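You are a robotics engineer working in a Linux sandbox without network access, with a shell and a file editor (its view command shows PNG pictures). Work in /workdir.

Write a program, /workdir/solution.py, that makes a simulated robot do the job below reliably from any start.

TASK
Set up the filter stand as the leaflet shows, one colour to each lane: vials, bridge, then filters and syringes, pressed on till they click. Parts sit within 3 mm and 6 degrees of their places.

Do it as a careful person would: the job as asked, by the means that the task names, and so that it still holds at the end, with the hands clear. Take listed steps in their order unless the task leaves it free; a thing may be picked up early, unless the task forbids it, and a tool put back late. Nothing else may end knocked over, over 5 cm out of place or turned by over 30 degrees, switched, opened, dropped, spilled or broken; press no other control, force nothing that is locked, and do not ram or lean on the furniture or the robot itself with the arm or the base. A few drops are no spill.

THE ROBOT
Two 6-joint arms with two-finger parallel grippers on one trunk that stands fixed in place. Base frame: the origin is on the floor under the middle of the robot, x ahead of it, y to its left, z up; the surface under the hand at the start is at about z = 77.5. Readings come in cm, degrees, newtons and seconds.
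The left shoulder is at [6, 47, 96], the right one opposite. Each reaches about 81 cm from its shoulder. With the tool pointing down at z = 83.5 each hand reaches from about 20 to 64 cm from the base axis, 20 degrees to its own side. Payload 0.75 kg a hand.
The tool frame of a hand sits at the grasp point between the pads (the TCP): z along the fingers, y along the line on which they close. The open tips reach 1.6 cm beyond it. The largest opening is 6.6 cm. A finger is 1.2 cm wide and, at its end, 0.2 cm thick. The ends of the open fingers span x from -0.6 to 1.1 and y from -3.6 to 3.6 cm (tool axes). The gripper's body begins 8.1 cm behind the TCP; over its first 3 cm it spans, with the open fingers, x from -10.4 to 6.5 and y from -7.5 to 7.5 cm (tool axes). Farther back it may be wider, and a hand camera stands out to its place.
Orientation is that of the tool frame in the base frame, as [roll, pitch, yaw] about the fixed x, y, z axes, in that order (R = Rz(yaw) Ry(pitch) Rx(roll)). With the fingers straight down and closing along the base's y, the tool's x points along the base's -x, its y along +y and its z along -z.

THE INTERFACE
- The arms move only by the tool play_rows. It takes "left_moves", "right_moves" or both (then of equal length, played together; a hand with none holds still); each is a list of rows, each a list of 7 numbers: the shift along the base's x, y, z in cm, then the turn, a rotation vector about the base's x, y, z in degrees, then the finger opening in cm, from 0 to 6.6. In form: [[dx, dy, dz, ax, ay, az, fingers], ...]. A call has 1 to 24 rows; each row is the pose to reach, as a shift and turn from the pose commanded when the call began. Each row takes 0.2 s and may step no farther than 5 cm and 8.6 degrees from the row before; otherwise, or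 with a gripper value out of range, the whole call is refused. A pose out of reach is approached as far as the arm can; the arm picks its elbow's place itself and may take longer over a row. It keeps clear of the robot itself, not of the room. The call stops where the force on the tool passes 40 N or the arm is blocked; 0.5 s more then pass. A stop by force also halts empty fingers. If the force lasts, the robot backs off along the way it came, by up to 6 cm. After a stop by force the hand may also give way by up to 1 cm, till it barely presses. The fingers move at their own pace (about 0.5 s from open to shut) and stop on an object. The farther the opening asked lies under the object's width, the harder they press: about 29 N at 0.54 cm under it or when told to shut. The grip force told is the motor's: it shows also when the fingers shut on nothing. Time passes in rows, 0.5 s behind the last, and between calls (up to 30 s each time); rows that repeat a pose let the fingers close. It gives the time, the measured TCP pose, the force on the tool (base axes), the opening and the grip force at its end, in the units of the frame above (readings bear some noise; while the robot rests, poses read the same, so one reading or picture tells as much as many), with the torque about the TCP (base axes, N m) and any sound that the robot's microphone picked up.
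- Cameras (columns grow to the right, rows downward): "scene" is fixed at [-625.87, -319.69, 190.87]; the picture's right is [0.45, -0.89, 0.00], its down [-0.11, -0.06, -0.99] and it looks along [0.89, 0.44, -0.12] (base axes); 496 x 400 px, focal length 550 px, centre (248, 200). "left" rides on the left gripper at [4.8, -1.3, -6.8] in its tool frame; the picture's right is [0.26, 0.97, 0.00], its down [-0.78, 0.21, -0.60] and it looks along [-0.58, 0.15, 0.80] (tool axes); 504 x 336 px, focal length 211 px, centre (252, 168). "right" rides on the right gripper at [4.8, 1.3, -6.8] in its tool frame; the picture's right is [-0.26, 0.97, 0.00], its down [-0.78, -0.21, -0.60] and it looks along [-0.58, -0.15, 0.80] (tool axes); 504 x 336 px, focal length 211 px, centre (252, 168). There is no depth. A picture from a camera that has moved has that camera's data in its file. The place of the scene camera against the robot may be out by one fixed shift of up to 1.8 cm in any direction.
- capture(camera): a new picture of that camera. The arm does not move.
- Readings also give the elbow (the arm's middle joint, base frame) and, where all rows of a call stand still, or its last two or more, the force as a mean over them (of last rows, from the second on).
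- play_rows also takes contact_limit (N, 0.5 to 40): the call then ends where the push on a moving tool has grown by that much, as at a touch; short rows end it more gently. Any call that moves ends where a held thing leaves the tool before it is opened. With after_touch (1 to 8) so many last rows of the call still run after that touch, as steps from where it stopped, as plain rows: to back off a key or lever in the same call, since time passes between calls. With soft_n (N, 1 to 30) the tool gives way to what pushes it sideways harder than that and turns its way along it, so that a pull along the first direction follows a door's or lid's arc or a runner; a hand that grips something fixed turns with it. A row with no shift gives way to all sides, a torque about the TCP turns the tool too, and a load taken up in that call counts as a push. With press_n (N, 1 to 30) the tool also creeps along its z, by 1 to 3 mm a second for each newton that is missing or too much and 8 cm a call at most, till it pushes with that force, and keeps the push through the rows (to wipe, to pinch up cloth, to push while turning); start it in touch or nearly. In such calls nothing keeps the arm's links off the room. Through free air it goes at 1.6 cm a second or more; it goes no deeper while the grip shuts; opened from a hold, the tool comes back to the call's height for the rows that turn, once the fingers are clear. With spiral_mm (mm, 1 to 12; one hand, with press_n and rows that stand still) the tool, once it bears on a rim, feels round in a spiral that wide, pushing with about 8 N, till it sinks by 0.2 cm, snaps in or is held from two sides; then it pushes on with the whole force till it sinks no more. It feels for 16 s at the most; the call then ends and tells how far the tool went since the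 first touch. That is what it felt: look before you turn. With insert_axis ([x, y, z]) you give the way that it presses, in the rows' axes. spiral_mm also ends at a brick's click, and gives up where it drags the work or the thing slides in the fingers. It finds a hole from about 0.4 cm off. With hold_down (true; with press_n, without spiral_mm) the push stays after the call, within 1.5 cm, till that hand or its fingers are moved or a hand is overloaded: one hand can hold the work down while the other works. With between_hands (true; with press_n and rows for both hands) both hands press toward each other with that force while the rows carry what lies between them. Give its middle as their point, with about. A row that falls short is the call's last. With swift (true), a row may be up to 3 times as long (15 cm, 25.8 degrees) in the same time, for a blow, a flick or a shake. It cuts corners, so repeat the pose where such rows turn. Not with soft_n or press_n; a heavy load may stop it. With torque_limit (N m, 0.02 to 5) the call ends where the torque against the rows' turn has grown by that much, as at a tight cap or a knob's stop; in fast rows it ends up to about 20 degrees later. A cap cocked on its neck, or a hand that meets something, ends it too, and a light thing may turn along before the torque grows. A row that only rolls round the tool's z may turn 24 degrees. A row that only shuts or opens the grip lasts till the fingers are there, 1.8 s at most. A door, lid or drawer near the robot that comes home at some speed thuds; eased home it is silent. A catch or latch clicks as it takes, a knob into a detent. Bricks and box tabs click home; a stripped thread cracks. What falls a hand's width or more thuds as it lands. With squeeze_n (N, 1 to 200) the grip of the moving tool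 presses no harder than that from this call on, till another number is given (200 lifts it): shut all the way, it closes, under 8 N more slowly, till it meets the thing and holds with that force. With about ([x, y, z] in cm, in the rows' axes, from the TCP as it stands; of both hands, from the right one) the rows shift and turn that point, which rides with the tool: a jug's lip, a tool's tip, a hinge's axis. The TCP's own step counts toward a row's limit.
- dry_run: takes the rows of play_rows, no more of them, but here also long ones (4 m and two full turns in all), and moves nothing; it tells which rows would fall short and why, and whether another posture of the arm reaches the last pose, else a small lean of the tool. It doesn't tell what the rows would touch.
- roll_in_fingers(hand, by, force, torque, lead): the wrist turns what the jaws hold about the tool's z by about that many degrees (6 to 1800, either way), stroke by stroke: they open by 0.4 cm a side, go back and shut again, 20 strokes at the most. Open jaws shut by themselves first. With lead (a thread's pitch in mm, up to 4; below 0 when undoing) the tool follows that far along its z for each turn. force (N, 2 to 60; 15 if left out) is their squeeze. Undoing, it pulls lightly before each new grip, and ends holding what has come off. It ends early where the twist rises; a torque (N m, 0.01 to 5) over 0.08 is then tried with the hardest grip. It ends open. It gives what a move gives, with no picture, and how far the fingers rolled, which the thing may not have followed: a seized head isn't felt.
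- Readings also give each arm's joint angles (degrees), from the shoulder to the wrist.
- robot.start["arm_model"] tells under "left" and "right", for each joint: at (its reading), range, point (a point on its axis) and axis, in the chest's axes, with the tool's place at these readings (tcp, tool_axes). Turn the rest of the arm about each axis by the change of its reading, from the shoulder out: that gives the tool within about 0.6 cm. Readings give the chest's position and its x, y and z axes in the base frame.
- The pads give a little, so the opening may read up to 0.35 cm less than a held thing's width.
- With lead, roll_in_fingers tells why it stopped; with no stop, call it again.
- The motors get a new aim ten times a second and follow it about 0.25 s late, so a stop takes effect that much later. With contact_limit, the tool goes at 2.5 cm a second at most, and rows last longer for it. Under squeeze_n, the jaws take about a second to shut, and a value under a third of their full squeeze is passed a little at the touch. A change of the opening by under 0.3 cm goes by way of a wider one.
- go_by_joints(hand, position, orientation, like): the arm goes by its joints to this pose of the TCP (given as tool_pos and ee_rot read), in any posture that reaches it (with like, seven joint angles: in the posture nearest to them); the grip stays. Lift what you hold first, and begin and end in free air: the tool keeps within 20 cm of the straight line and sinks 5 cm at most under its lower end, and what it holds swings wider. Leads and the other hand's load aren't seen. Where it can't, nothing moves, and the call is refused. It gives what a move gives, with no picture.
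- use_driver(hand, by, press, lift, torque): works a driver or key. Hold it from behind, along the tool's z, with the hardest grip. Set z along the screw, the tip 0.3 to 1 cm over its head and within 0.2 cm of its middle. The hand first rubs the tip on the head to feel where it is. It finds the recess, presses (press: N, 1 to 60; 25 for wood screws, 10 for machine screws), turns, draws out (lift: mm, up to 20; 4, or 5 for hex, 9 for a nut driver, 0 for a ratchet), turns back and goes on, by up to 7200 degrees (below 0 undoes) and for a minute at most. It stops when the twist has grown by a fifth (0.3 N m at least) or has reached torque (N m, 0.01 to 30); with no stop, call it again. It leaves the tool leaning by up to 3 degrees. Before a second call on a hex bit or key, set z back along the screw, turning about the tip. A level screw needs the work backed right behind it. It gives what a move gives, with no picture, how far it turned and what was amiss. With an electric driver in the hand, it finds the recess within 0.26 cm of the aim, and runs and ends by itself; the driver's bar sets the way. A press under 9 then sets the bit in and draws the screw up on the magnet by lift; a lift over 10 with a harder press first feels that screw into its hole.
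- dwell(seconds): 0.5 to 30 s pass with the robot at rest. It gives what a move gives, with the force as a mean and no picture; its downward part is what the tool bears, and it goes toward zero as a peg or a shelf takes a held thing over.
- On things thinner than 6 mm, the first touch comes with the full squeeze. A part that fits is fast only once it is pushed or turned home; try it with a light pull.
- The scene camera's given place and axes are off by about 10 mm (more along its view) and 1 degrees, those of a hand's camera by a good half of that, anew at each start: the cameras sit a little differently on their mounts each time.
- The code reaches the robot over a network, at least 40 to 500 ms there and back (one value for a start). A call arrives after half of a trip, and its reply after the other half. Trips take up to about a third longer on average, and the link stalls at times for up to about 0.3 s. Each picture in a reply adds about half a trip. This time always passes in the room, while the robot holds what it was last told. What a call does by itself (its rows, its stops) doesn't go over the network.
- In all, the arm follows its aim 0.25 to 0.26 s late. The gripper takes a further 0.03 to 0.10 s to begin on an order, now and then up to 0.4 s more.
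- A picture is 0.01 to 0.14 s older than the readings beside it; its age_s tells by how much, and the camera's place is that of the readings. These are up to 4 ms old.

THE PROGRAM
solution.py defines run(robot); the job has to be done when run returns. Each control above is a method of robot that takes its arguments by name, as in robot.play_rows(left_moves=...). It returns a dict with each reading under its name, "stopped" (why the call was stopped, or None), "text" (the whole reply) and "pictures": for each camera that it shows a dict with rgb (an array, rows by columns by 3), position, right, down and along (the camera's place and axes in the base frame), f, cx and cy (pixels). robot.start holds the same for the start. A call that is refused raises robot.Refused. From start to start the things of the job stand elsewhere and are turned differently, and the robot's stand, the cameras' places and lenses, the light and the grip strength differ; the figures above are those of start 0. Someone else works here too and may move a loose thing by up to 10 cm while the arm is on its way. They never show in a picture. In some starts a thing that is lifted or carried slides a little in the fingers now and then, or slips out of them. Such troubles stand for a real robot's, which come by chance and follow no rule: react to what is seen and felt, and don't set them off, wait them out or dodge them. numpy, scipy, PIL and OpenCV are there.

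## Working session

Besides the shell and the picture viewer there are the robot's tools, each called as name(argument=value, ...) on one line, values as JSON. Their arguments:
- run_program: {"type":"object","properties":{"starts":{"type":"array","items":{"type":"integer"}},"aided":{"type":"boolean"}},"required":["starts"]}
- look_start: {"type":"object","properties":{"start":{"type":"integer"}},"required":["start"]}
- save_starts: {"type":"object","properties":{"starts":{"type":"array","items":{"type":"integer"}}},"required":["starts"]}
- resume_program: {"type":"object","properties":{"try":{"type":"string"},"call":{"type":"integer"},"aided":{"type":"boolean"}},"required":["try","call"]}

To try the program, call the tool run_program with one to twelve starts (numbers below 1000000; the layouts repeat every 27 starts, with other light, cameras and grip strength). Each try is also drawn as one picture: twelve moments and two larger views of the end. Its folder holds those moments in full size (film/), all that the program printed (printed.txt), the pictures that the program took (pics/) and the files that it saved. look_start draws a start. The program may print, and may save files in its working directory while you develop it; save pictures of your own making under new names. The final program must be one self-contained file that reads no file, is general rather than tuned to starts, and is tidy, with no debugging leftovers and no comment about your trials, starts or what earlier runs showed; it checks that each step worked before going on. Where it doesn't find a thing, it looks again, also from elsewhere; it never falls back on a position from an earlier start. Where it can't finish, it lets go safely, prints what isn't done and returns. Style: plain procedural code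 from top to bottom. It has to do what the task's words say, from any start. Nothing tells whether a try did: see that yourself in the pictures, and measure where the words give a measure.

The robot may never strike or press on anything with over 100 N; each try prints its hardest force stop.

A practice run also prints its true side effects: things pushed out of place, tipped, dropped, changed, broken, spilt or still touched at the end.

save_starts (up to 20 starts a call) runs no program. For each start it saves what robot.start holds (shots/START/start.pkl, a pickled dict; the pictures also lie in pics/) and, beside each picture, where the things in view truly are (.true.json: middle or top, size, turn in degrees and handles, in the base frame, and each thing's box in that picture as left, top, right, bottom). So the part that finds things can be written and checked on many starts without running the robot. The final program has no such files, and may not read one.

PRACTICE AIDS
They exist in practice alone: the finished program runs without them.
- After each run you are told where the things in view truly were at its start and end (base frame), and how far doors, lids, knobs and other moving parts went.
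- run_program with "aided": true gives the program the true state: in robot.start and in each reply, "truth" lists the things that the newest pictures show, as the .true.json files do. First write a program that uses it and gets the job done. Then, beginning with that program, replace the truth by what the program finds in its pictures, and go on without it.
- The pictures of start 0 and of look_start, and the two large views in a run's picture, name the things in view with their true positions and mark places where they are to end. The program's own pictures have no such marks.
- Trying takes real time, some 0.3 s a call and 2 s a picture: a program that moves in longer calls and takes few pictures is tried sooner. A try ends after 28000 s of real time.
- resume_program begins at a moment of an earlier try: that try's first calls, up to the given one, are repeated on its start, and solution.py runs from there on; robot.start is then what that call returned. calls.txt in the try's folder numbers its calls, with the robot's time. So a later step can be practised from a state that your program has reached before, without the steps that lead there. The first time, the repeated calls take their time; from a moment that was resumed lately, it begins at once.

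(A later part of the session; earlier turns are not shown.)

```bash
cd /workdir && cat src/d_move.py src/e_world.py
```

```text
# ---------------------------------------------------------------- driving the arms

ROBOT = {}
ARMS = {'left': {}, 'right': {}}
SOUNDS = []


def read_pose(reply, h):
    return np.array(reply[h + '_tool_pos'], float), Rot.from_euler('xyz', reply[h + '_ee_rot'], degrees=True).as_matrix()


def note(reply):
    for h, arm in ARMS.items():
        arm.update(q=joints(h, *read_pose(reply, h)), opening=reply[h + '_opening'])
    SOUNDS.extend(re.findall('snap|click|pop|thud', str(reply.get('heard'))))


def jaw(h):
    return true_pose(h, ARMS[h]['q'], ARMS[h]['cal'])


def friction(h, q):
    """How far each joint sags from its command, and the half width of the band in which it sticks."""
    p, R, points, axes = chain(h, q)
    reach = norm((p - 12 * R[:, 2] - points[0])[:2]) - 33
    low = np.array([-.2, -.1 + .02 * reach, 0, -.1, -.15, -.1])
    high = np.array([.2, 1.4 + .06 * reach, .85, .1, .25, .1])
    return (low + high) / 2, (high - low) / 2


def between(h, a, b, shift, angle):
    """Joint steps from a to b, none of which moves the tool by more than shift or angle."""
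    n = max(1, int(np.ceil(abs(b - a).max() / 12)))
    while True:
        path = [a + (b - a) * k / n for k in range(n + 1)]
        poses = [chain(h, q)[:2] for q in path]
        gaps = np.array([pose_gap(u, v) for u, v in zip(poses, poses[1:])])
        worst = max(np.linalg.norm(gaps[:, :3], axis=1).max() / shift, np.linalg.norm(gaps[:, 3:], axis=1).max() / angle)
        if worst <= 1:
            return path[1:]
        n = max(n + 1, int(n * worst))


def play(h, commands):
    """Plays joint commands as rows. Gives False if the arm was stopped on its way."""
    arm = ARMS[h]
    path = [q for a, b in zip([arm['command']] + commands, commands) for q in between(h, a, b, 4.8, 8.3)]
    for i in range(0, len(path), 24):
        p0, R0 = chain(h, arm['command'])[:2]
        poses = [chain(h, q)[:2] for q in path[i:i + 24]]
        rows = [[float(v) for v in (*(p - p0), *unturn(R @ R0.T), arm['grip'])] for p, R in poses]
        reply = ROBOT['it'].play_rows(**{h + '_moves': rows})
        note(reply)
        arm['command'] = path[i:i + 24][-1]
        if reply['stopped'] or 'out of reach' in reply['text'] or norm(read_pose(reply, h)[0] - poses[-1][0]) > 9:
            arm.update(command=arm['q'].copy(), lead=np.zeros(6), exact=False)
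            return False
    return True


def follow(h, path):
    """Takes the arm through these joint readings, commanding ahead by sag and friction."""
    arm = ARMS[h]
    commands = []
    for last, q in zip([arm['q']] + path, path):
        arm['lead'] = np.clip(arm['lead'] + (q - last) / .06, -1, 1)
        sag, band = friction(h, q)
        commands.append(q - sag + arm['lead'] * band)
    return play(h, commands + commands[-1:])


def straight(h, start, goal, step):
    """Joint readings along the straight line between two poses of the jaws."""
    gap = pose_gap(start, goal)
    n = int(np.ceil(max(norm(gap[:3]) / step, norm(gap[3:]) / 5, .1)))
    return [aim(h, *nudge(start, gap * k / n), ARMS[h]['cal']) for k in range(1, n + 1)]


def glide(h, goal, step=1.5):
    return follow(h, straight(h, jaw(h), goal, step))


def synchronise(h):
    """Makes the commanded pose known again, which it isn't at the start or after a stop."""
    arm = ARMS[h]
    q = arm['q'] - friction(h, arm['q'])[0]
    p, R = chain(h, q)[:2]
    try:
        reply = ROBOT['it'].go_by_joints(hand=h, position=p.tolist(), like=np.insert(q, 2, 0).tolist(),
                                         orientation=Rot.from_matrix(R).as_euler('xyz', degrees=True).tolist())
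    except ROBOT['it'].Refused:
        return
    note(reply)
    arm.update(command=q, lead=np.zeros(6), exact=not reply['stopped'])


def inch(h, dq, rows=2):
    """A small step of single joints from the last command; the others rest amid their friction."""
    arm = ARMS[h]
    lead = np.where(abs(dq) > .02, np.sign(dq), 0)
    start = arm['command'] + (lead - arm['lead']) * friction(h, arm['q'])[1] * [.8, .85, .58, .8, .8, .8]
    arm['lead'] = lead
    return play(h, [start + dq * k / rows for k in range(1, rows + 1)] + [start + dq])


def levers(h, point):
    """How far a point that rides with the tool goes for a degree of each joint."""
    p, R, points, axes = chain(h, ARMS[h]['q'])
    return np.radians(np.cross(axes, point - points)).T


def centre(h, offset, spot, tolerance):
    """Brings a point given in the jaw frame over a spot, where the shoulder alone will lower it."""
    for _ in range(5):
        p, R = jaw(h)
        point = p + R @ offset
        J = levers(h, point)
        miss = spot - point
        miss = miss[:2] - J[:2, 1] * miss[2] / J[2, 1]
        if norm(miss) < tolerance:
            return True
        A = J[:2, [0, 2]] - np.outer(J[:2, 1], J[2, [0, 2]]) / J[2, 1]
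        dq = np.linalg.solve(A.T @ A + .004 * np.eye(2), A.T @ miss)
        dq = np.clip(dq * (abs(dq) * np.linalg.norm(A, axis=0) > .5 * tolerance), -.5, .5) * [.9, .75]
        if not inch(h, np.array([dq[0], 0, dq[1], 0, 0, 0])):
            break
    return False


def sink(h, depth):
    """Lowers the tool by the shoulder alone, which pushes straight down and not aside."""
    dq = depth / -levers(h, jaw(h)[0])[2, 1]
    return inch(h, np.array([0, dq, 0, 0, 0, 0]), int(np.ceil(depth / .2)))


def swung(h, pose, rise):
    """The pose from which the shoulder alone lowers the jaws by rise to the given one."""
    q = aim(h, *pose, ARMS[h]['cal'])
    return true_pose(h, q - [0, np.degrees(rise / norm((pose[0] - shoulder(h))[:2])), 0, 0, 0, 0], ARMS[h]['cal'])


def set_grip(h, opening):
    ARMS[h]['grip'] = opening
    inch(h, np.zeros(6), 3)
    if opening > 0 and abs(ARMS[h]['opening'] - opening) > .3:
        inch(h, np.zeros(6), 3)


# ---------------------------------------------------------------- what is known of arms and things

PARTS = [colour + ' ' + kind for kind in ('vial', 'filter', 'syringe') for colour in COLOURS]
NAMES = ['stand', 'bridge'] + PARTS + ['filter block', 'syringe block', 'monitor']
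SIZE = 2 * 27 + 6 * len(NAMES)
ORIGIN = np.zeros(3), EYE
CAL_SIGMA = np.r_[[2.5] * 6, .01, .7, .7, .5, .5, .2, .6, .6, .4, [.06] * 3, [.15] * 3]
SHAPE_SIGMA = np.array([.012, .012, .012, .06, .06, .06])
THINGS = {}
COV = np.zeros((SIZE, SIZE))


def reset_belief(states, sigma):
    COV[states] = COV[:, states] = 0
    COV[states, states] = np.diag(np.square(sigma))


def put(name, on, pose, sigma):
    """Takes a thing to be at this pose on the table (None), on another thing or in a hand."""
    THINGS[name].update(on=on, pose=pose)
    reset_belief(THINGS[name]['states'], sigma)


def known(kinds=None):
    return [name for name, thing in THINGS.items() if thing['pose'] is not None and (kinds is None or thing['kind'] in kinds)]


def where(name):
    if name is None:
        return ORIGIN
    if name in ARMS:
        return jaw(name)
    return compose(where(THINGS[name]['on']), THINGS[name]['pose'])


def root(name):
    """The hand that carries a thing, or else the thing at the bottom of its stack."""
    return name if name in ARMS or THINGS[name]['on'] is None else root(THINGS[name]['on'])


def slope(name, q=None):
    """How the pose of a thing, or of a hand at the readings q, depends on all that is estimated."""
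    H = np.zeros((6, SIZE))
    if name in ARMS:
        arm = ARMS[name]
        q = arm['q'] if q is None else q
        back = np.kron(np.eye(2), true_pose(name, q, arm['cal'])[1].T)
        J = back @ jacobian(name, q + arm['cal'][:6])
        H[:, arm['states']] = np.c_[J, J * loads(name, q), back[:, :3], np.eye(6)]
    elif name is not None:
        H = carry(THINGS[name]['pose']) @ slope(THINGS[name]['on'])
        H[:, THINGS[name]['states']] = np.eye(6)
    return H


def camera(pic):
    arm = ARMS[pic['hand']]
    return compose(true_pose(pic['hand'], pic['q'], arm['cal']), arm['camera'])


def camera_slope(pic):
    arm = ARMS[pic['hand']]
    H = carry(arm['camera']) @ slope(pic['hand'], pic['q'])
    H[:, arm['camera states']] = np.eye(6)
    return H


def relation(pic, name):
    rel = compose(invert(camera(pic)), where(name))
    return rel, slope(name) - carry(rel) @ camera_slope(pic)


def age(pic):
    """The part of the jaws' offset that no model explains fades as the posture changes."""
    arm = ARMS[pic['hand']]
    keep = np.exp(-.02 - norm(pic['q'] - arm['last seen']) / 50)
    states = slice(arm['states'].stop - 6, arm['states'].stop)
    arm['cal'][15:] *= keep
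    COV[states] *= keep
    COV[:, states] *= keep
    COV[states, states] += np.diag((1 - keep ** 2) * CAL_SIGMA[15:] ** 2)
    arm['last seen'] = pic['q']


def weigh(pic, name, found):
    """The Kalman step that a fit asks for: its change of the state and of the covariance, and how surprising it is."""
    rel, H = relation(pic, name)
    PH = COV @ H.T
    gap = pose_gap(rel, found['at'])
    if THINGS[name]['colour'] is not None:
        gap[5] = 0
    doubt = SHAPE_SIGMA + np.radians(norm(gap[3:])) * np.repeat([norm(gap[:3]), norm(gap[3:])], 3)
    damping = np.eye(6) + found['info'] @ (H @ PH + np.diag(doubt ** 2))
    force = np.linalg.solve(damping, found['pull'] + found['info'] @ gap)
    return PH @ force, PH @ np.linalg.solve(damping, found['info']) @ PH.T, force @ H @ PH @ force


def absorb(step, shrink):
    for arm in ARMS.values():
        arm['cal'] += step[arm['states']]
        arm['camera'] = nudge(arm['camera'], step[arm['camera states']])
    for name in known():
        THINGS[name]['pose'] = nudge(THINGS[name]['pose'], step[THINGS[name]['states']])
    COV[:] -= (shrink + shrink.T) / 2


# ---------------------------------------------------------------- finding things in pictures

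HUES = [(3, 18), (47, 20), (131, 35), (219, 25)]
REST = {'stand': 0, 'bridge': 0, 'vial': 0, 'filter': 1.0, 'syringe': .8}
TINT = {'vial': (D['v0'], D['vr'], 9), 'filter': (D['f0'], D['fr'], 4.5), 'syringe': (D['s0'], D['sr'], 8)}
PATCH = {'stand': (-3.2, 1.94), 'bridge': (0, 2.84)}
OPAQUE = {'vial': 1, 'syringe': 4}
BARE, BARE_CORNER = np.zeros((34, 100), bool), np.array([26, -40])


def shot_pose(shot):
    axes = np.array([shot['right'], shot['down'], shot['along']]).T
    return np.array(shot['position'], float), Rot.from_matrix(axes).as_matrix()


def picture(h, shot):
    img = np.asarray(shot['rgb'], np.float32)
    lens = np.array([shot['f'], shot['cx'] - .5, shot['cy'] - .5])
    hue, saturation, value = cv2.split(cv2.cvtColor(cv2.GaussianBlur(img, (0, 0), .7) / 255, cv2.COLOR_RGB2HSV))
    blobs = []
    for colour, (middle, width) in enumerate(HUES):
        mask = (abs(wrap(hue - middle)) < width) & (saturation > .36) & (saturation * value > .09)
        n, labels, stats = cv2.connectedComponentsWithStats(mask.astype(np.uint8))[:3]
        for k in np.flatnonzero(stats[1:, 4] > 12) + 1:
            pixels = np.argwhere(labels == k)[:, ::-1]
            blobs.append((colour, np.c_[(pixels - lens[1:]) / lens[0], np.ones(len(pixels))]))
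    screen = np.where((abs(hue - 232) < 28) & (saturation > .12) & (value < .45), 1, np.where(value < .2, 0, -1))
    q = joints(h, *compose(shot_pose(shot), invert(ARMS[h]['mount'])))
    return dict(hand=h, img=img, lens=lens, blobs=blobs, screen=screen.astype(np.int8), fingers=fingers(ARMS[h]['opening'], 7.5), q=q)


def find_fingers(h, pics):
    """Learns how the camera sits on the hand from the open fingers in its pictures."""
    arm = ARMS[h]
    mean = dict(pics[0], img=np.mean([pic['img'] for pic in pics], 0))
    grey = cv2.GaussianBlur(np.log(mean['img'].mean(2) + 10), (0, 0), 1)
    edges, rel = finger_outline(arm['opening']), invert(arm['mount'])
    P, u, n = edge_normals(edges, *rel, mean['lens'])
    across = np.arange(-1.8, 1.85, .12)
    shifts = np.array([[x, y, z] for z in np.arange(-2.7, 2.8, .3) for x in across for y in across])
    u = project((P + shifts[:, None]).reshape(-1, 3), mean['lens']).reshape(len(shifts), -1, 2)
    outside, inside = (cv2.remap(grey, (u + k * n).astype(np.float32), None, cv2.INTER_LINEAR, borderMode=cv2.BORDER_REPLICATE)
                       for k in (3, -3))
    shift = shifts[np.clip(outside - inside, -.5, .5).mean(1).argmax()]
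    cov = carry(rel) @ np.diag([.3, .3, .8, .36, .36, .36]) @ carry(rel).T
    found = fit(mean, lambda _: edges, (rel[0] + shift, rel[1]), cov, 8, rel)
    if found and found['share'] > .4:
        rel, cov = found['rel'], np.linalg.inv(found['info'] + np.linalg.inv(cov))
    arm['camera'] = invert(rel)
    arm['camera cov'] = carry(arm['camera']) @ cov @ carry(arm['camera']).T + np.diag([.02 ** 2] * 3 + [.05 ** 2] * 3)


def viewer(pic, name):
    """A function that gives the edges of a thing which nothing hides, at any pose in this picture."""
    thing, back = THINGS[name], invert(camera(pic))
    kind = thing['kind']
    others = [(compose(back, where(other)), SOLIDS[THINGS[other]['kind']]) for other in known() if other != name]

    def edges_at(rel):
        eye = invert(rel)[0]
        edges = outline(kind, thing['colour'], eye)
        P = edges[0] @ rel[1].T + rel[0]
        keep = in_picture(project(P, pic['lens']), P[:, 2])
        if kind == 'syringe' and thing['on'] not in ARMS:
            keep &= edges[3] < BRIGHT
        keep[keep] = ~hidden(eye, edges[0][keep], SOLIDS[kind][:OPAQUE.get(kind)], -.06)
        for pose, solids in [(invert(ARMS[pic['hand']]['camera']), pic['fingers'])] + others:
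            if keep.any():
                keep[keep] = ~hidden(-pose[0] @ pose[1], (P[keep] - pose[0]) @ pose[1], solids, .06)
        return [v[keep] for v in edges]
    return edges_at


def guesses(pic, name):
    """Poses at which a thing would explain coloured spots of the picture."""
    thing, (eye, axes) = THINGS[name], camera(pic)
    kind, out, spots = thing['kind'], [], []
    for colour, rays in pic['blobs']:
        rays = rays @ axes.T
        if kind in PATCH:
            ray, z, radius, area = rays.mean(0), TABLE + PATCH[kind][1], 0, 5.5
        elif colour == thing['colour']:
            ray = rays[np.argmin(rays[:, 2] / np.linalg.norm(rays, axis=1))]
            z, radius, area = TABLE + REST[kind] + TINT[kind][0], *TINT[kind][1:]
        else:
            continue
        depth = (z - eye[2]) / min(ray[2], -1e-3)
        spot = eye + depth * ray + radius * np.r_[ray[:2], 0] / norm(ray[:2])
        if 15 < spot[0] < 85 and abs(spot[1]) < 85 and .15 < len(rays) * (depth / pic['lens'][0]) ** 2 / norm(ray) / area < 2.5:
            spots.append((colour, spot))
    if kind not in PATCH:
        return [(np.r_[spot[:2], TABLE + REST[kind]], EYE) for colour, spot in spots]
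    for (i, a), (j, b) in sorted(((a, b) for a in spots for b in spots if a[0] < b[0]), key=lambda v: v[0][0] - v[1][0]):
        scale = (LANES[j] - LANES[i]) / max(norm(b - a), .1)
        R = rz(bearing(b - a))
        p = eye + ((a + b) / 2 - eye) * (scale if j - i > 1 else 1) - R @ [(LANES[i] + LANES[j]) / 2, *PATCH[kind]]
        if .75 < scale < 1.3 and all(norm(p - other[0]) > 4 or norm(R - other[1]) > .3 for other in out):
            out.append((p, R))
    return out


def convincing(found, match=.48):
    return found is not None and found['match'] > match and found['share'] > .35 and found['count'] >= 16


def looseness(name):
    """How far a thing that merely stands somewhere may be from where it is thought to be."""
    kind = THINGS[name]['kind']
    if kind in TINT:
        return np.array([5, 5, .3 if kind == 'vial' else .05, .7, .7, .01])
    return np.array([5, 5, .03, .1, .1, 20])


def candidates(pic, name, near=None):
    """All good fits of a thing to the picture, if need be only within near cm of its last place."""
    view, H, edges_at, out = camera(pic), camera_slope(pic), viewer(pic, name), []
    for pose in guesses(pic, name):
        rel = compose(invert(view), pose)
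        cov = carry(rel) @ H @ COV @ H.T @ carry(rel).T
        if near is not None and norm((pose[0] - where(name)[0])[:2]) > near + 3 * np.sqrt(cov[0, 0] + cov[1, 1]):
            continue
        level = compose(invert(view), (np.r_[pose[0][:2], TABLE + REST[THINGS[name]['kind']]], pose[1]))
        width = np.clip(pic['lens'][0] / norm(rel[0]) * (1.5 if THINGS[name]['kind'] in PATCH else .7), 3.5, 14)
        found = fit(pic, edges_at, rel, cov + np.diag(looseness(name) ** 2), width, level)
        if convincing(found, .55) and found['tinted'] >= 40:
            found.update(pose=compose(view, found['rel']), score=found['count'] * found['match'] ** 4)
            out.append(found)
    return out


def track(pic, name):
    """Refines the belief by a thing that shows where it is expected. Gives None if it can't show there at all."""
    rel, H = relation(pic, name)
    cov = H @ COV @ H.T + np.diag(SHAPE_SIGMA ** 2)
    edges_at = viewer(pic, name)
    edges = edges_at(rel)
    if len(edges[0]) < 24:
        return None
    J = edge_slopes(edges, rel, pic['lens'])[2]
    blur = np.sqrt(np.einsum('ni,ij,nj->n', J, cov, J).max())
    found = fit(pic, edges_at, rel, cov, np.clip(2.5 * blur + 1.5, 3, pic['lens'][0] / norm(rel[0]) + 3))
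    if convincing(found):
        step, shrink, surprise = weigh(pic, name, found)
        if surprise < 30:
            absorb(step, shrink)
            explain(pic, edges, found['rel'])
            return True
    return False


def explain(pic, edges, rel):
    """Takes the coloured spots that belong to a thing out of those that are still to be explained."""
    P = edges[0] @ rel[1].T + rel[0]
    for colour in range(4):
        u = (P[:, :2] / P[:, 2:])[edges[3] == colour].astype(np.float32)
        if len(u) > 2:
            rim = cv2.convexHull(u)
            pic['blobs'] = [(k, rays) for k, rays in pic['blobs']
                            if k != colour or cv2.pointPolygonTest(rim, rays[:, :2].mean(0).tolist(), False) < 0]


def refind(pic, name, near):
    """Looks for a standing thing round its last place, and takes it as moved only if nothing else explains it."""
    found = max(candidates(pic, name, near), key=lambda f: f['score'], default=None)
    if found is None:
        return False
    if weigh(pic, name, found)[2] > 30 or (THINGS[name]['colour'] is None and abs(pose_gap(where(name), found['pose'])[5]) > 20):
        put(name, None, upright(found['pose'], name), looseness(name))
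    absorb(*weigh(pic, name, found)[:2])
    return True


def upright(pose, name):
    return np.r_[pose[0][:2], TABLE + REST[THINGS[name]['kind']]], rz(bearing(pose[1][:, 0]))


def discover(name, pics):
    """Places a thing where most pictures agree on it."""
    found = [(f, pic) for pic in pics for f in candidates(pic, name)]
    support = [sum(g['score'] for g, _ in found if norm(g['pose'][0] - f['pose'][0]) < 3) + f['score'] for f, _ in found]
    if found:
        best, pic = found[int(np.argmax(support))]
        put(name, None, upright(best['pose'], name), looseness(name))
        age(pic)
        absorb(*weigh(pic, name, best)[:2])
    return bool(found)


def place_block(kind):
    """The block lies under the row of parts that stand in it."""
    spots = np.array([where(name)[0] for name in known([kind])])
    if len(spots) > 1:
        along = np.linalg.svd(spots[:, :2] - spots[:, :2].mean(0))[2][0]
        offsets = spots[:, :2] @ along
        middle = spots[:, :2].mean(0) + along * ((offsets.min() + offsets.max()) / 2 - offsets.mean())
        put(kind + ' block', None, (np.r_[middle, TABLE], rz(bearing(along))), [.3, .3, .03, .1, .1, 2])


def place_monitor(pics):
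    """Lays the monitor's screen over the dark blue in the pictures."""
    sights = []
    for pic in pics:
        if (pic['screen'] > 0).sum() > 600:
            eye, axes = camera(pic)
            cells = np.argwhere(pic['screen'][::8, ::8]) * 8
            rays = np.c_[(cells[:, ::-1] - pic['lens'][1:]) / pic['lens'][0], np.ones(len(cells))] @ axes.T
            sights.append(np.c_[np.tile(eye, (len(rays), 1)), rays, pic['screen'][tuple(cells.T)]])
    if not sights:
        return
    eyes, rays, signs = np.split(np.concatenate(sights), [3, 6], 1)
    best = 0, np.array([55.0, 0, TABLE]), -90
    for reach, step, sweep in (((24, 90), 3, range(-60, 61, 10)), ((6, 6), 1, range(-18, 19, 3)), ((2, 2), .4, range(-5, 6))):
        middle, yaw = best[1:]
        for R in [rz(yaw + angle) for angle in sweep]:
            E, V, slides = (eyes - middle) @ R, rays @ R, np.arange(-reach[1], reach[1] + .1, step)
            for y in np.arange(-reach[0], reach[0] + .1, step):
                t = (y - E[:, 1]) / V[:, 1]
                level = (t > 0) & (abs(E[:, 2] + t * V[:, 2] - 20.5) < 12.5)
                scores = (abs((E[:, 0] + t * V[:, 0])[level] - slides[:, None]) < 15) @ signs[level, 0]
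                if scores.max() > best[0]:
                    best = scores.max(), middle + R @ [slides[scores.argmax()], y, 0], bearing(R[:, 0])
    if best[0] > .4 * (signs > 0).sum():
        put('monitor', None, (best[1], rz(best[2])), np.zeros(6))


def map_table(pics):
    """Marks the square centimetres of the table that show bare in front of the fingers."""
    cells = np.argwhere(np.ones_like(BARE))
    votes = np.zeros(len(cells))
    for pic in pics:
        eye, axes = camera(pic)
        Y = (np.c_[cells + BARE_CORNER, np.full(len(cells), TABLE)] - eye) @ axes
        u = project(Y, pic['lens'])
        seen = in_picture(u, Y[:, 2]) & (u[:, 1] < 115)
        if seen.sum() > 200:
            column, row = u[seen].astype(int).T
            light = pic['img'][row, column].max(1)
            votes[seen] += np.where(light < 1.7 * np.percentile(light, 30), 1, -.6)
    BARE[:] = cv2.erode((votes > 0).reshape(BARE.shape).astype(np.uint8), np.ones((3, 3), np.uint8))


def study(pics):
    """Finds the things in a round of pictures, and with them the errors of the arms."""
    for name in ['stand', 'bridge'] + PARTS:
        if THINGS[name]['pose'] is not None or discover(name, pics):
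            for pic in sorted(pics, key=lambda pic: norm(relation(pic, name)[0][0])):
                age(pic)
                if track(pic, name) is False:
                    found = max(candidates(pic, name, 1), key=lambda f: f['score'], default=None)
                    if found and weigh(pic, name, found)[2] < 30:
                        absorb(*weigh(pic, name, found)[:2])


def begin_belief():
    for arm in ARMS.values():
        reset_belief(arm['states'], CAL_SIGMA)
        reset_belief(arm['camera states'], np.zeros(6))
        COV[arm['camera states'], arm['camera states']] = arm['camera cov']


def begin(start):
    note(start)
    for k, (h, arm) in enumerate(ARMS.items()):
        mount = compose(invert(read_pose(start, h)), shot_pose(start['pictures'][h]))
        arm.update({'command': arm['q'].copy(), 'lead': np.zeros(6), 'exact': False, 'grip': 6.6, 'cal': np.zeros(21),
                    'mount': mount, 'camera': mount, 'last seen': arm['q'],
                    'states': slice(27 * k, 27 * k + 21), 'camera states': slice(27 * k + 21, 27 * k + 27)})
    for k, name in enumerate(NAMES):
        colour, kind = (COLOURS.index(name.split()[0]), name.split()[1]) if name in PARTS else (None, name)
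        THINGS[name] = dict(kind=kind, colour=colour, pose=None, on=None, states=slice(54 + 6 * k, 60 + 6 * k))
```

```bash
cd /workdir && cat src/f_plan.py
```

```text
# ---------------------------------------------------------------- keeping clear of things

OTHER = {'left': 'right', 'right': 'left'}
LENS = np.array(list(itertools.product((-1, 1), repeat=3))) @ ry(-36).T + [5.3, 0, -7.85]
BODY = {h: [box(2.9, 7.5, -11.4, -8.1, -.2), hull(np.r_[LENS, [[2.6, 0, -8], [2.6, 0, -10]]] - [0, 1.4 * SIDE[h], 0]),
            box(4, 2.6, -13.6, -9, -7), box(3.8, 3.8, -23, -11)] for h in SIDE}
BODY_POINTS = {h: np.r_[cloud(BODY[h])[::4], BODY[h][1][3]] for h in SIDE}
LIMB = 5.0
MARGINS = np.array([5, 1, 5, 5, 5, 5])
HOME = (21, 31, 108, -40, 4)


def view_pose(h, view):
    x, y, z, az, tilt = view
    return np.array([x, y * SIDE[h], z], float), tool_rot(az * SIDE[h], tilt)


def placed(points, pose):
    return points @ pose[1].T + pose[0]


def placed_planes(planes, pose):
    normals = planes[:, :3] @ pose[1].T
    return np.c_[normals, planes[:, 3] - normals @ pose[0]]


def backed(pose, back, up, aside=0.0):
    """A jaw pose drawn back along the fingers, raised and shifted along the closing line."""
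    return pose[0] + pose[1] @ [0, aside, -back] + up * UP, pose[1]


def surroundings(h, skip=None, other=None):
    """What a hand has to keep clear of. The other hand is where it is, or at the pose and opening given."""
    things = [(where(name), THINGS[name]['kind']) for name in known() if root(name) != h and name != skip]
    pose, opening = other or (jaw(OTHER[h]), ARMS[OTHER[h]]['opening'])
    links = chain(OTHER[h], joints(OTHER[h], *pose))[2]
    limbs = np.concatenate([np.linspace(a, b, 12) for a, b in (links[1:3], links[2:4])])
    points = np.concatenate([placed(CLOUDS[kind], at) for at, kind in things]
                            + [placed(solid[3], pose) for solid in BODY[OTHER[h]] + fingers(opening, 9.6)] + [limbs])
    boxes = [placed_planes(solid[0], at) for at, kind in things for solid in SOLIDS[kind] if len(solid[0]) == 6]
    far = max(placed(CLOUDS[THINGS[name]['kind']], where(name))[:, 0].max() for name in known() if name != 'monitor')
    return dict(points=points, radii=np.r_[np.zeros(len(points) - len(limbs)), np.full(len(limbs), LIMB)],
                boxes=np.array(boxes).reshape(-1, 6, 4), far=max(far, 58), costs={})


def outfit(opening, load=None):
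    """The fingers, and the thing that they carry, as solids and points in the jaw frame."""
    solids = fingers(opening, 9.6)
    planes, points = [solid[0] for solid in solids], [finger_corners(opening, s, back) for s in (-1, 1) for back in (0, 3, 6)]
    if load is not None:
        pose, kind = THINGS[load]['pose'], THINGS[load]['kind']
        planes += [placed_planes(solid[0], pose) for solid in SOLIDS[kind]]
        points += [placed(CLOUDS[kind][::3], pose)]
    return planes, np.concatenate(points)


def gaps(h, pose, worn, scene):
    """Room left beside the hand and under it (cm). Body and forearm count double, as they are less well known."""
    local = (scene['points'] - pose[0]) @ pose[1]
    near = abs(local + [0, 0, 3]).max(1) < 24
    local, radii = local[near], scene['radii'][near]
    beside = [((local @ planes[:, :3].T + planes[:, 3]).max(1) - radii).min(initial=9) for planes in [s[0] for s in BODY[h]] + worn[0]]
    elbow, wrist = chain(h, joints(h, *pose))[2][2:4]
    offsets, along = scene['points'] - elbow, wrist - elbow
    offsets = offsets - np.clip(offsets @ along / FORE ** 2, 0, 1)[:, None] * along
    limb = (np.sqrt((offsets ** 2).sum(1)) - scene['radii']).min() - LIMB
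    P = placed(np.r_[worn[1], BODY_POINTS[h]], pose)
    under = np.minimum(P[:, 2] - TABLE, (scene['boxes'][..., :3] @ P.T + scene['boxes'][..., 3:]).max(1).min(0, initial=9))
    body = under[len(worn[1]):].min(), (scene['far'] + 3 + .3 * (P[:, 2] - TABLE) - P[:, 0]).min()
    return min((min(limb, *beside[:4], *body) - .3) / 2, *beside[4:]), under[:len(worn[1])].min()


def strain(h, pose):
    """How awkward the arm's posture is at a jaw pose; infinite where the pose is out of reach."""
    cal = ARMS[h]['cal']
    true = joints(h, pose[0] - cal[12:15], pose[1])
    q = true - cal[:6] - cal[6:12] * loads(h, true)
    if min(true[2], q[2]) < 20 or q[4] < 15 or (q < LIMITS[:, 0] + MARGINS).any() or (q > LIMITS[:, 1] - MARGINS).any():
        return np.inf
    excess = np.maximum(0, [(q[1] - 60) / 3, (48 - true[2]) / 10, (32 - q[4]) / 10, (q[4] - 105) / 10,
                            (abs(q[5]) - 140) / 15, (abs(q[3]) - 100) / 25])
    return float(excess @ excess + (q[3] / 70) ** 2)


# ---------------------------------------------------------------- choosing holds and ways

# z: height of the grip on the thing; depth: how far behind that the TCP stays; width: what the shut fingers read;
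# wide and loose: openings to take it and to let go; up: rise while drawing back; lift: rise till it is free
GRIPS = {
    'vial': dict(z=4.3, depth=.3, width=2.4, wide=4.8, loose=3.7, up=2, lift=3, tilts=(35, 20, 46, 5, 55, 41, 28, 63)),
    'bridge': dict(z=2.4, depth=.1, width=3.17, wide=5.2, loose=4.6, up=2, lift=4, tilts=(20, 5, 28, -12, 38, -28, 46, -38)),
    'filter': dict(z=2.0, depth=.6, width=3.16, wide=4.3, loose=4.1, up=2, lift=3, tilts=(25, 36, 12, 45, 51, 57)),
    'syringe': dict(z=5.7, depth=.3, width=1.54, wide=3.6, loose=3.2, up=0, lift=5.5, tilts=(50, 59, 42, 68, 79)),
}
WORST, DETOUR = 50.0, 9.0
FAILURES = []


def hold_pose(kind, tilt, x=0.0, az=0.0):
    """The jaws in the frame of the thing that they hold."""
    R = tool_rot(az, tilt)
    return np.array([x, 0, GRIPS[kind]['z'] + .07 * max(0, tilt - 63)]) - R @ [.25, 0, GRIPS[kind]['depth']], R


def all_holds(kind):
    """The ways to hold a thing, the best first, each with its cost."""
    tilts = list(enumerate(GRIPS[kind]['tilts']))
    if kind != 'bridge':
        return [(.4 * k + max(0, tilt - 60) / 4, hold_pose(kind, tilt)) for k, tilt in tilts]
    options = [(.3 * k + (x / 3.2) ** 2, hold_pose(kind, tilt, x, az)) for k, tilt in tilts
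               for x in (0, -3, 3, -6, 6, -9.3, 9.3) for az in (0, 180)]
    return sorted(((cost, hold) for cost, hold in options
                   if all((((CLOUDS[kind] - hold[0]) @ hold[1]) @ s[0][:, :3].T + s[0][:, 3]).max(1).min() > .6
                          for h in SIDE for s in BODY[h])),
                  key=lambda option: option[0])


HOLDS = {kind: all_holds(kind) for kind in GRIPS}
# The freedom in taking or seating a thing, with its cost: round parts may be turned, the bridge may lean a little
TWISTS = {kind: [(0, rz(angle)) for angle in range(-180, 180, 8)] for kind in GRIPS}
TWISTS['bridge'] = [(1.5 * abs(angle), turn([angle, 0, 0])) for angle in (0, -1.5, 1.5, -3, 3)]


def applied(pose, twist, hold):
    return compose((pose[0], pose[1] @ twist), hold)


def best_twist(h, kind, pose, hold, opening, scene):
    """The cheapest way to come with a hold to a thing at this pose, grip or let go there, and leave: cost, twist."""
    key = kind, opening, np.r_[pose[0], pose[1].ravel(), hold[0], hold[1].ravel()].tobytes()
    if key not in scene['costs']:
        grip, worn, options, best = GRIPS[kind], outfit(opening), [], (np.inf, None)
        stops = (0, .5), (0, grip['lift']), (4, grip['up']), (2, grip['up'] / 2)
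        for cost, twist in TWISTS[kind]:
            poses = [backed(applied(pose, twist, hold), *stop) for stop in stops]
            if strain(h, poses[0]) < WORST:
                options.append((cost + max(strain(h, at) for at in poses[:3]), twist, poses))
        for cost, twist, poses in sorted(options, key=lambda option: option[0]):
            least, total = np.full(2, 9.0), cost
            for at in poses:
                if total < best[0]:
                    least = np.minimum(least, gaps(h, at, worn, scene))
                    total = cost + 8 * (np.maximum(0, [1.3, .45] - least) ** 2).sum() if least.min() > .12 else np.inf
            if total < best[0]:
                best = total, twist
        scene['costs'][key] = best
    return scene['costs'][key]


def plan_carry(name, start, goal, scenes, limit):
    """The best way to carry a thing from one pose to another: cost, hand, twist for taking it, number of the hold."""
    kind, best = THINGS[name]['kind'], (limit, None, None, None)
    for (k, (cost, hold)), h in itertools.product(enumerate(HOLDS[kind]), ARMS):
        cost += 4 * FAILURES.count((name, h, k))
        cost += best_twist(h, kind, goal, hold, GRIPS[kind]['loose'], scenes[h])[0] if cost < best[0] else np.inf
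        if cost < best[0]:
            here, twist = best_twist(h, kind, start, hold, GRIPS[kind]['wide'], scenes[h])
            if cost + here < best[0]:
                best = cost + here, h, twist, k
    return best


def seat(name):
    """Where a part belongs: what it sits on, its pose on that, and how far under the mouth that lies."""
    kind, colour = THINGS[name]['kind'], THINGS[name]['colour']
    if kind == 'bridge':
        return 'stand', (7.1 * UP, EYE), 3.0
    if kind == 'syringe':
        return COLOURS[colour] + ' filter', (2.13 * UP, EYE), .67
    if kind == 'filter':
        return 'bridge', (np.array([LANES[colour], 0, 2.85]), EYE), .75
    return 'stand', (np.array([LANES[colour], 0, .65]), EYE), 1.25


def seat_pose(place):
    return compose(where(place[0]), place[1])


def spare_seats(name):
    """Where a part may wait for another hand or hold: an empty hole of its block, or bare table."""
    kind = THINGS[name]['kind']
    others = [other for other in known() if other != name]
    if kind + ' block' in THINGS:
        places = [(kind + ' block', (np.array([x, 0, REST[kind]]), EYE), 1.0 if kind == 'filter' else 3.0) for x in SLOTS]
        return [place for place in places if place[0] in others
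                and all(norm(where(other)[0] - seat_pose(place)[0]) > 2 for other in known([kind]))]
    taken = cKDTree(np.concatenate([placed(CLOUDS[THINGS[other]['kind']], where(other)) for other in others if root(other) not in ARMS])[:, :2])
    feet, middle = CLOUDS[kind][CLOUDS[kind][:, 2] < .1], (where(name)[0] + seat_pose(seat(name))[0]) / 2
    places = []
    for cell in np.argwhere(np.ones_like(BARE[::4, ::4])) * 4:
        for yaw in range(0, 360, 30) if kind == 'bridge' else [0]:
            pose = np.r_[cell + BARE_CORNER, TABLE], rz(yaw)
            cells = (placed(feet, pose)[:, :2] - BARE_CORNER).round().astype(int)
            if (cells >= 0).all() and (cells < BARE.shape).all() and BARE[tuple(cells.T)].all():
                room = taken.query(placed(CLOUDS[kind][::5], pose)[:, :2])[0].min()
                if room > 2.5:
                    places.append((norm(pose[0] - middle) + 40 / room, pose))
    return [(None, pose, 0.0) for _, pose in sorted(places, key=lambda place: place[0])]


def plan_route(name):
    """The next carry on a part's best route to its seat: the route's cost, hand, twist, hold, and the seat to go to."""
    kind, start, goal = THINGS[name]['kind'], where(name), seat_pose(seat(name))
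    scenes = {h: surroundings(h, name, (view_pose(OTHER[h], HOME), 6.6)) for h in ARMS}
    best = *plan_carry(name, start, goal, scenes, WORST), seat(name)
    if best[0] > DETOUR + 5 and plan_carry(name, start, start, scenes, 2 * WORST)[1] and plan_carry(name, goal, goal, scenes, 2 * WORST)[1]:
        tried = 0
        for place in spare_seats(name):
            second = plan_carry(name, seat_pose(place), goal, scenes, best[0] - DETOUR)
            first = plan_carry(name, start, seat_pose(place), scenes, best[0] - DETOUR - second[0])
            if first[1] and second[1]:
                best = DETOUR + first[0] + second[0], *first[1:], place
            tried += best[1] is not None
            if tried > (60 if kind == 'bridge' else 6):
                break
    return best


def best_order(names):
    """An order of fitting these parts in which none stands in the way of another."""
    queue, seen = [(0.0, [])], set()
    while len(queue[0][1]) < len(names):
        cost, order = heapq.heappop(queue)
        if frozenset(order) not in seen:
            seen.add(frozenset(order))
            real = {name: THINGS[name] for name in order}
            THINGS.update({name: dict(THINGS[name], on=seat(name)[0], pose=seat(name)[1]) for name in order})
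            for name in set(names) - set(order):
                heapq.heappush(queue, (cost + plan_route(name)[0] - 5, order + [name]))
            THINGS.update(real)
    return queue[0][1]


def room_along(h, stops, worn, scene, ends):
    """By how much a way through these joint readings keeps the room wanted, and the least room on it."""
    path = [q for a, b in zip(stops, stops[1:]) for q in between(h, a, b, 2.5, 8)]
    poses = [true_pose(h, q, ARMS[h]['cal']) for q in stops[:1] + path]
    run = np.cumsum([max(norm(gap[:3]), norm(gap[3:]) / 6) for gap in map(pose_gap, poses, poses[1:])])
    room = np.array([min(gaps(h, pose, worn, scene)) for pose in poses[1:]])
    wanted = np.minimum(2, np.minimum(.7 * ends[0] + .12 * (run - 4).clip(0), .7 * ends[1] + .12 * (run[-1] - run - 4).clip(0)))
    return (room - wanted).min(), room.min() - min(.2, *ends)


def find_way(h, goal):
    """Joint readings at which to stop on a clear way to the goal: lifted by the shoulder, or by way of home."""
    arm = ARMS[h]
    worn, scene = outfit(max(arm['opening'], arm['grip']), carried(h)), surroundings(h)
    start, home = arm['q'], aim(h, *view_pose(h, HOME), arm['cal'])
    ends = [min(gaps(h, true_pose(h, q, arm['cal']), worn, scene)) for q in (start, goal)]

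    def lifted(q, rise):
        reach = norm((chain(h, q)[0] - shoulder(h))[:2])
        return [q - [0, min(35, np.degrees(rise / reach)), 0, 0, 0, 0]] if rise else []
    best = -np.inf, None
    rises = sorted(((a, b) for a in (0, 5, 11, 19) for b in (0, 5, 11, 19)), key=sum)
    for middle in ([], [home]):
        for a, b in rises:
            stops = [start] + lifted(start, a) + middle + lifted(goal, b) + [goal]
            margin, room = room_along(h, stops, worn, scene, ends)
            if margin >= 0:
                return stops
            if room >= 0 and margin > best[0]:
                best = margin, stops
    return best[1] if ends[1] > 0 else None


def carried(h):
    return next((name for name in known() if THINGS[name]['on'] == h), None)


def travel(h, pose):
    arm = ARMS[h]
    if not arm['exact']:
        synchronise(h)
    stops = find_way(h, aim(h, *pose, arm['cal'])) if np.isfinite(strain(h, pose)) else None
    return stops is not None and follow(h, eased(h, stops))


def eased(h, stops):
    path = []
    for a, b in zip(stops, stops[1:]):
        n = 1 + int(np.ceil(1.3 * len(between(h, a, b, 4.5, 8))))
        t = np.arange(1, n + 1) / n
        path += [a + (b - a) * v for v in t - .11 * np.sin(2 * np.pi * t)]
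    return path
```

```bash
cd /workdir && cat src/g_job.py
```

```text
# ---------------------------------------------------------------- looking

ROUND = [(23, 44, 104, 0, 12), (27, 28, 108, 8, 20), (24, 16, 104, 0, 0), (33, 3, 106, -48, 10), (37, 12, 105, -12, 14),
         (35, 15, 103, 30, 14), HOME]
SECOND_ROUND = [(30, 62, 106, 10, 10), (40, 45, 108, 0, 10), (44, 25, 110, 0, 12), (42, 2, 110, -20, 20), (20, 12, 104, -70, -8)]
WOBBLE = {'hand': [.02, .02, .02, .3, .3, .3], 'slid': [.5, .1, .5, 3, 10, 3], 'bridge': [.04, .04, .02, .8, .05, .15]}


def capture(h):
    pic = picture(h, ROBOT['it'].capture(camera=h)['pictures'][h])
    ARMS[h].update(q=pic['q'], picture=pic)
    return pic


def loosen(name, sigma):
    """Allows for a thing having shifted. For one in a hand, sigma is along and about the jaw's axes."""
    thing = THINGS[name]
    A = carry(thing['pose']) if thing['on'] in ARMS else np.eye(6)
    noise = A @ np.diag(np.square(sigma)) @ A.T
    if thing['colour'] is not None:
        noise[5] = noise[:, 5] = 0
    COV[thing['states'], thing['states']] += noise


def look(h, wanted=None):
    """Takes a picture and updates all that shows in it. Tells of each thing: seen, missing (False) or out of sight (None)."""
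    pic = capture(h)
    age(pic)
    for hand in ARMS:
        if carried(hand):
            loosen(carried(hand), WOBBLE['hand'])
    seen = dict.fromkeys(NAMES)
    names = [name for name in known() if name != 'monitor' and norm(where(name)[0] - camera(pic)[0]) < 55]
    seen.update({name: track(pic, name) for name in names})
    for name in names:
        thing = THINGS[name]
        if not seen[name] and thing['on'] in ARMS and (seen[name] is False or name == wanted):
            loosen(name, WOBBLE['slid'])
            seen[name] = track(pic, name)
        elif not seen[name] and thing['on'] is None and thing['kind'] in REST and (seen[name] is False or name == wanted):
            seen[name] = refind(pic, name, 13) or seen[name]
    return seen


def park(h):
    return norm(jaw(h)[0] - view_pose(h, HOME)[0]) < 4 or travel(h, view_pose(h, HOME))


def survey():
    """Both hands look over the table from above; the pictures give the things' places and the arms' errors."""
    pics = []
    for h, arm in ARMS.items():
        follow(h, eased(h, [arm['q'], aim(h, *view_pose(h, HOME), arm['cal'])]))
        synchronise(h)
    for h, arm in ARMS.items():
        for view in ROUND:
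            follow(h, eased(h, [arm['q'], aim(h, *view_pose(h, view), arm['cal'])]))
            pics.append(capture(h))
        find_fingers(h, pics[-len(ROUND):])
    begin_belief()
    study(pics)
    for kind in ('filter', 'syringe'):
        place_block(kind)
    place_monitor(pics)
    map_table(pics)
    for pic in pics:
        age(pic)
        for name in known(['filter block', 'syringe block']):
            track(pic, name)


def search(name):
    """Looks for a thing from many places, first with the hand that is nearer to where it last was."""
    last = where(name)[0] if name in known() else shoulder('left')
    for views in (ROUND, SECOND_ROUND):
        for h in sorted(ARMS, key=lambda h: norm(last - shoulder(h))):
            pics = []
            park(OTHER[h])
            for view in views:
                if travel(h, view_pose(h, view)):
                    if look(h, name)[name]:
                        return True
                    pics.append(ARMS[h]['picture'])
            if discover(name, pics):
                return True
    return False


# ---------------------------------------------------------------- taking and fitting one part

SEATED = {'vial': [.06, .06, .05, 1.5, 1.5, .01], 'bridge': [.08, .08, .05, 2, .2, .4],
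          'filter': [.03, .03, .05, 1, 1, .01], 'syringe': [.05, .05, .05, 1.5, 1.5, .01]}
FEEL = [(0, 0), (0, 0), (.15, 0), (-.15, 0), (0, .15), (0, -.15), (0, 0)]


def holding(h):
    return ARMS[h]['opening'] > .4


def draw_back(h, kind):
    start = jaw(h)
    near, far = backed(start, 1, GRIPS[kind]['up'] / 4), backed(start, 4, GRIPS[kind]['up'])
    return follow(h, straight(h, start, near, .5) + straight(h, near, far, 1.5))


def viewpoint(h, target, near, rises, tried):
    """A pose by the given one, and unlike those tried, from which the camera sees the target."""
    arm, now = ARMS[h], ARMS[h]['q']
    opening, level = arm['grip'] or arm['opening'], np.cross(near[1][:, 1], UP)
    worn, scene = outfit(opening, carried(h)), surroundings(h)
    best = -3 * WORST, None
    for back, aside, up, nod in itertools.product((0, 3, 5.5, 8), (0, -3, 3), rises, (0, 12, 24, 36)):
        pose = near[0] - back * level + aside * near[1][:, 1] + up * UP, near[1] @ ry(nod)
        cost = 2 * norm(pose[0] - near[0]) + nod + strain(h, pose)
        cost += 60 * sum(norm(pose_gap(pose, other) / [4, 4, 4, 20, 20, 20]) < 1 for other in tried)
        if -cost > best[0] and min(gaps(h, pose, worn, scene)) > .8:
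            arm['q'] = aim(h, *pose, arm['cal'])
            pic = dict(arm['picture'], q=arm['q'], fingers=fingers(opening, 7.5))
            count = len(viewer(pic, target)(relation(pic, target)[0])[0])
            best = max(best, (min(count - 60, 0) - cost, pose), key=lambda option: option[0])
    arm['q'] = now
    return best[1]


def sight(h, target, near, rises):
    """Looks from up to three places by a pose till the target shows. Gives the names of the things that were seen."""
    tried, seen = [], set()
    while len(tried) < 3 and target not in seen:
        tried.append(viewpoint(h, target, near, rises, tried))
        if tried[-1] is None:
            break
        if travel(h, tried[-1]):
            seen |= {name for name, shown in look(h, root(target)).items() if shown}
    return seen


def unmoved(planned, pose):
    return norm(pose_gap(planned, pose) / [1.8, 1.8, 1.8, 10, 10, 10]) < 1


def take(h, name, twist, hold):
    """Grips a thing with this hold, after two looks at it. Gives False if it wasn't there or isn't held."""
    kind = THINGS[name]['kind']
    grip, planned = GRIPS[kind], applied(where(name), twist, hold)
    ARMS[h]['grip'] = grip['wide']
    if name not in sight(h, name, backed(planned, 3, 0), (6, 9)):
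        search(name)
        return False
    grasp = applied(where(name), twist, hold)
    if not unmoved(planned, grasp) or not travel(h, backed(grasp, 4, grip['up'])) or look(h, name)[name] is False:
        return False
    grasp = applied(where(name), twist, hold)
    if not unmoved(planned, grasp):
        return False
    near, above = backed(grasp, 1, .3 + grip['up'] / 6), backed(grasp, 0, .25)
    if follow(h, straight(h, jaw(h), near, 1) + straight(h, near, above, .4)):
        centre(h, np.zeros(3), grasp[0], .12)
        for _ in range(2):
            if jaw(h)[0][2] - grasp[0][2] > .1:
                sink(h, min(.6, jaw(h)[0][2] - grasp[0][2]))
        pose = compose(invert(jaw(h)), where(name))
        set_grip(h, 0)
        if abs(ARMS[h]['opening'] - grip['width']) < .55:
            pose[0][1] -= (pose[0] + pose[1] @ twist @ (hold[0] + hold[1] @ [.25, 0, grip['depth']]))[1]
            put(name, h, pose, np.full(6, .01))
            loosen(name, [.15, .03, .15, 1.5, 3, 1.5])
            glide(h, backed(jaw(h), 0, grip['lift']), .8)
            return True
        set_grip(h, grip['wide'])
    draw_back(h, kind)
    return False


def lower(h, name, mouth, depth):
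    """Lowers a part into a mouth in small steps, till it snaps in or is so deep in it. Gives False if it sticks."""
    lag, snaps = 0, SOUNDS.count('snap')
    for _ in range(16):
        if where(name)[0][2] > mouth[2] + .1 and lag < .4:
            centre(h, THINGS[name]['pose'][0], mouth, .07)
        z = where(name)[0][2]
        step = np.clip(z - mouth[2] - .2, .25, .6)
        if not sink(h, step):
            return False
        lag = max(0, lag + step - z + where(name)[0][2])
        if SOUNDS.count('snap') > snaps or where(name)[0][2] < mouth[2] - depth:
            return True
        if lag > (1.0 if depth > 1 else .6):
            break
    return False


def snap_in(h, name, spot, dip, hover):
    """Presses a part on till it clicks. Where a joint under it pops meanwhile, that is drawn apart and pressed home again."""
    for _ in range(4):
        snaps = SOUNDS.count('snap')
        lower(h, name, spot + dip * UP, dip + .6)
        if SOUNDS.count('snap') == snaps or SOUNDS.count('snap') > SOUNDS.count('pop'):
            break
        glide(h, hover, .4)
    return SOUNDS.count('snap') > SOUNDS.count('pop')


def set_down(h, name, spot, dip, pose):
    """Lowers a part that doesn't snap into its seat, and on till it stands."""
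    if dip and not lower(h, name, spot + dip * UP, .35):
        return False
    glide(h, backed(pose, 0, .15), .3)
    for _ in range(3):
        if where(name)[0][2] - spot[2] > .12:
            sink(h, .2)
    return where(name)[0][2] - spot[2] < .35


def let_go(h, name, place):
    kind, pose = THINGS[name]['kind'], where(name)
    set_grip(h, GRIPS[kind]['loose'])
    if place[0] == seat(name)[0]:
        put(name, *place[:2], SEATED[kind])
    else:
        put(name, None, upright(pose, name), looseness(name) * [.06, .06, 1, 1, 1, .1])
    if kind in ('filter', 'syringe'):
        loosen('bridge', WOBBLE['bridge'])
    draw_back(h, kind)


def fit_part(h, name, place):
    """Carries the part in the hand to a seat and fits it there. Gives False if it is still held, or lost."""
    kind, (parent, _, dip) = THINGS[name]['kind'], place
    hover = dip + .8
    SOUNDS.clear()
    for offset in FEEL:
        twist = best_twist(h, kind, seat_pose(place), invert(THINGS[name]['pose']), GRIPS[kind]['loose'], surroundings(h))[1]
        if twist is None or not holding(h):
            return False

        def jaws(rise):
            return backed(applied(seat_pose(place), twist, invert(THINGS[name]['pose'])), 0, rise)
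        planned = jaws(hover)
        if parent and not sight(h, parent, planned, (4, 8) if kind == 'vial' else (1.5, 4)) & {parent, THINGS[parent]['on'], root(parent)}:
            if holding(h):
                search(root(parent))
            continue
        if not holding(h) or not unmoved(planned, jaws(hover)) or not (parent or travel(h, jaws(4))):
            continue
        above = jaws(hover + 1)
        follow(h, straight(h, jaw(h), above, 1.5) + straight(h, above, jaws(hover), .4))
        if not holding(h) or not look(h, name)[name] or not unmoved(planned, jaws(hover)):
            continue
        if norm(pose_gap(jaw(h), jaws(hover)) / [.6, .6, .6, 1.5, 1.5, 1.5]) > 1:
            glide(h, jaws(hover), .4)
            look(h, name)
        shift = rz(bearing(jaw(h)[1][:, 1])) @ np.r_[offset, 0]
        spot = seat_pose(place)[0] + shift
        if kind in ('filter', 'syringe') and parent == seat(name)[0]:
            seated = snap_in(h, name, spot, dip, jaws(hover))
        else:
            seated = set_down(h, name, spot, dip, (jaws(0)[0] + shift, jaws(0)[1]))
        if seated and holding(h):
            let_go(h, name, place)
            if not look(h, name)[name] and name not in sight(h, name, jaw(h), (2, 5)):
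                search(name)
            return True
        glide(h, jaws(hover + .5), .5)
    return False


def put_away(h, name):
    """Frees the hand of a part that wouldn't go to its seat."""
    kind, scene = THINGS[name]['kind'], surroundings(h)
    places = (place for place in spare_seats(name)[:80]
              if best_twist(h, kind, seat_pose(place), invert(THINGS[name]['pose']), GRIPS[kind]['loose'], scene)[1] is not None)
    if not any(holding(h) and fit_part(h, name, place) for place in itertools.islice(places, 2)):
        THINGS[name].update(on=None, pose=None)
        set_grip(h, GRIPS[kind]['wide'])


def deliver(name):
    """One carry of a part toward its seat."""
    cost, h, twist, k, place = plan_route(name)
    if h is not None:
        park(OTHER[h])
        if take(h, name, twist, HOLDS[THINGS[name]['kind']][k][1]):
            if fit_part(h, name, place):
                return
            put_away(h, name)
    FAILURES.append((name, h, k))


def unfinished(kind):
    return [name for name in NAMES if THINGS[name]['kind'] == kind and THINGS[name]['on'] != seat(name)[0]]


def failures(name):
    return sum(failure[0] == name for failure in FAILURES)


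def run(robot):
    ROBOT['it'] = robot
    begin(robot.start)
    survey()
    for _ in range(45):
        step = next(filter(None, map(unfinished, GRIPS)), [])
        names = [name for name in step if failures(name) < 5]
        if not names or failures('stand') > 1:
            break
        missing = [name for name in ['stand'] + names if name not in known()]
        if not missing:
            deliver(min(best_order(names), key=lambda name: failures(name) // 2))
        elif not search(missing[0]):
            FAILURES.extend([(missing[0], None, None)] * 3)
    for h in ARMS:
        park(h)
    left = [name for kind in GRIPS for name in unfinished(kind)]
    print('Not fitted: ' + ', '.join(left) if left else 'The filter stand is set up.')
```

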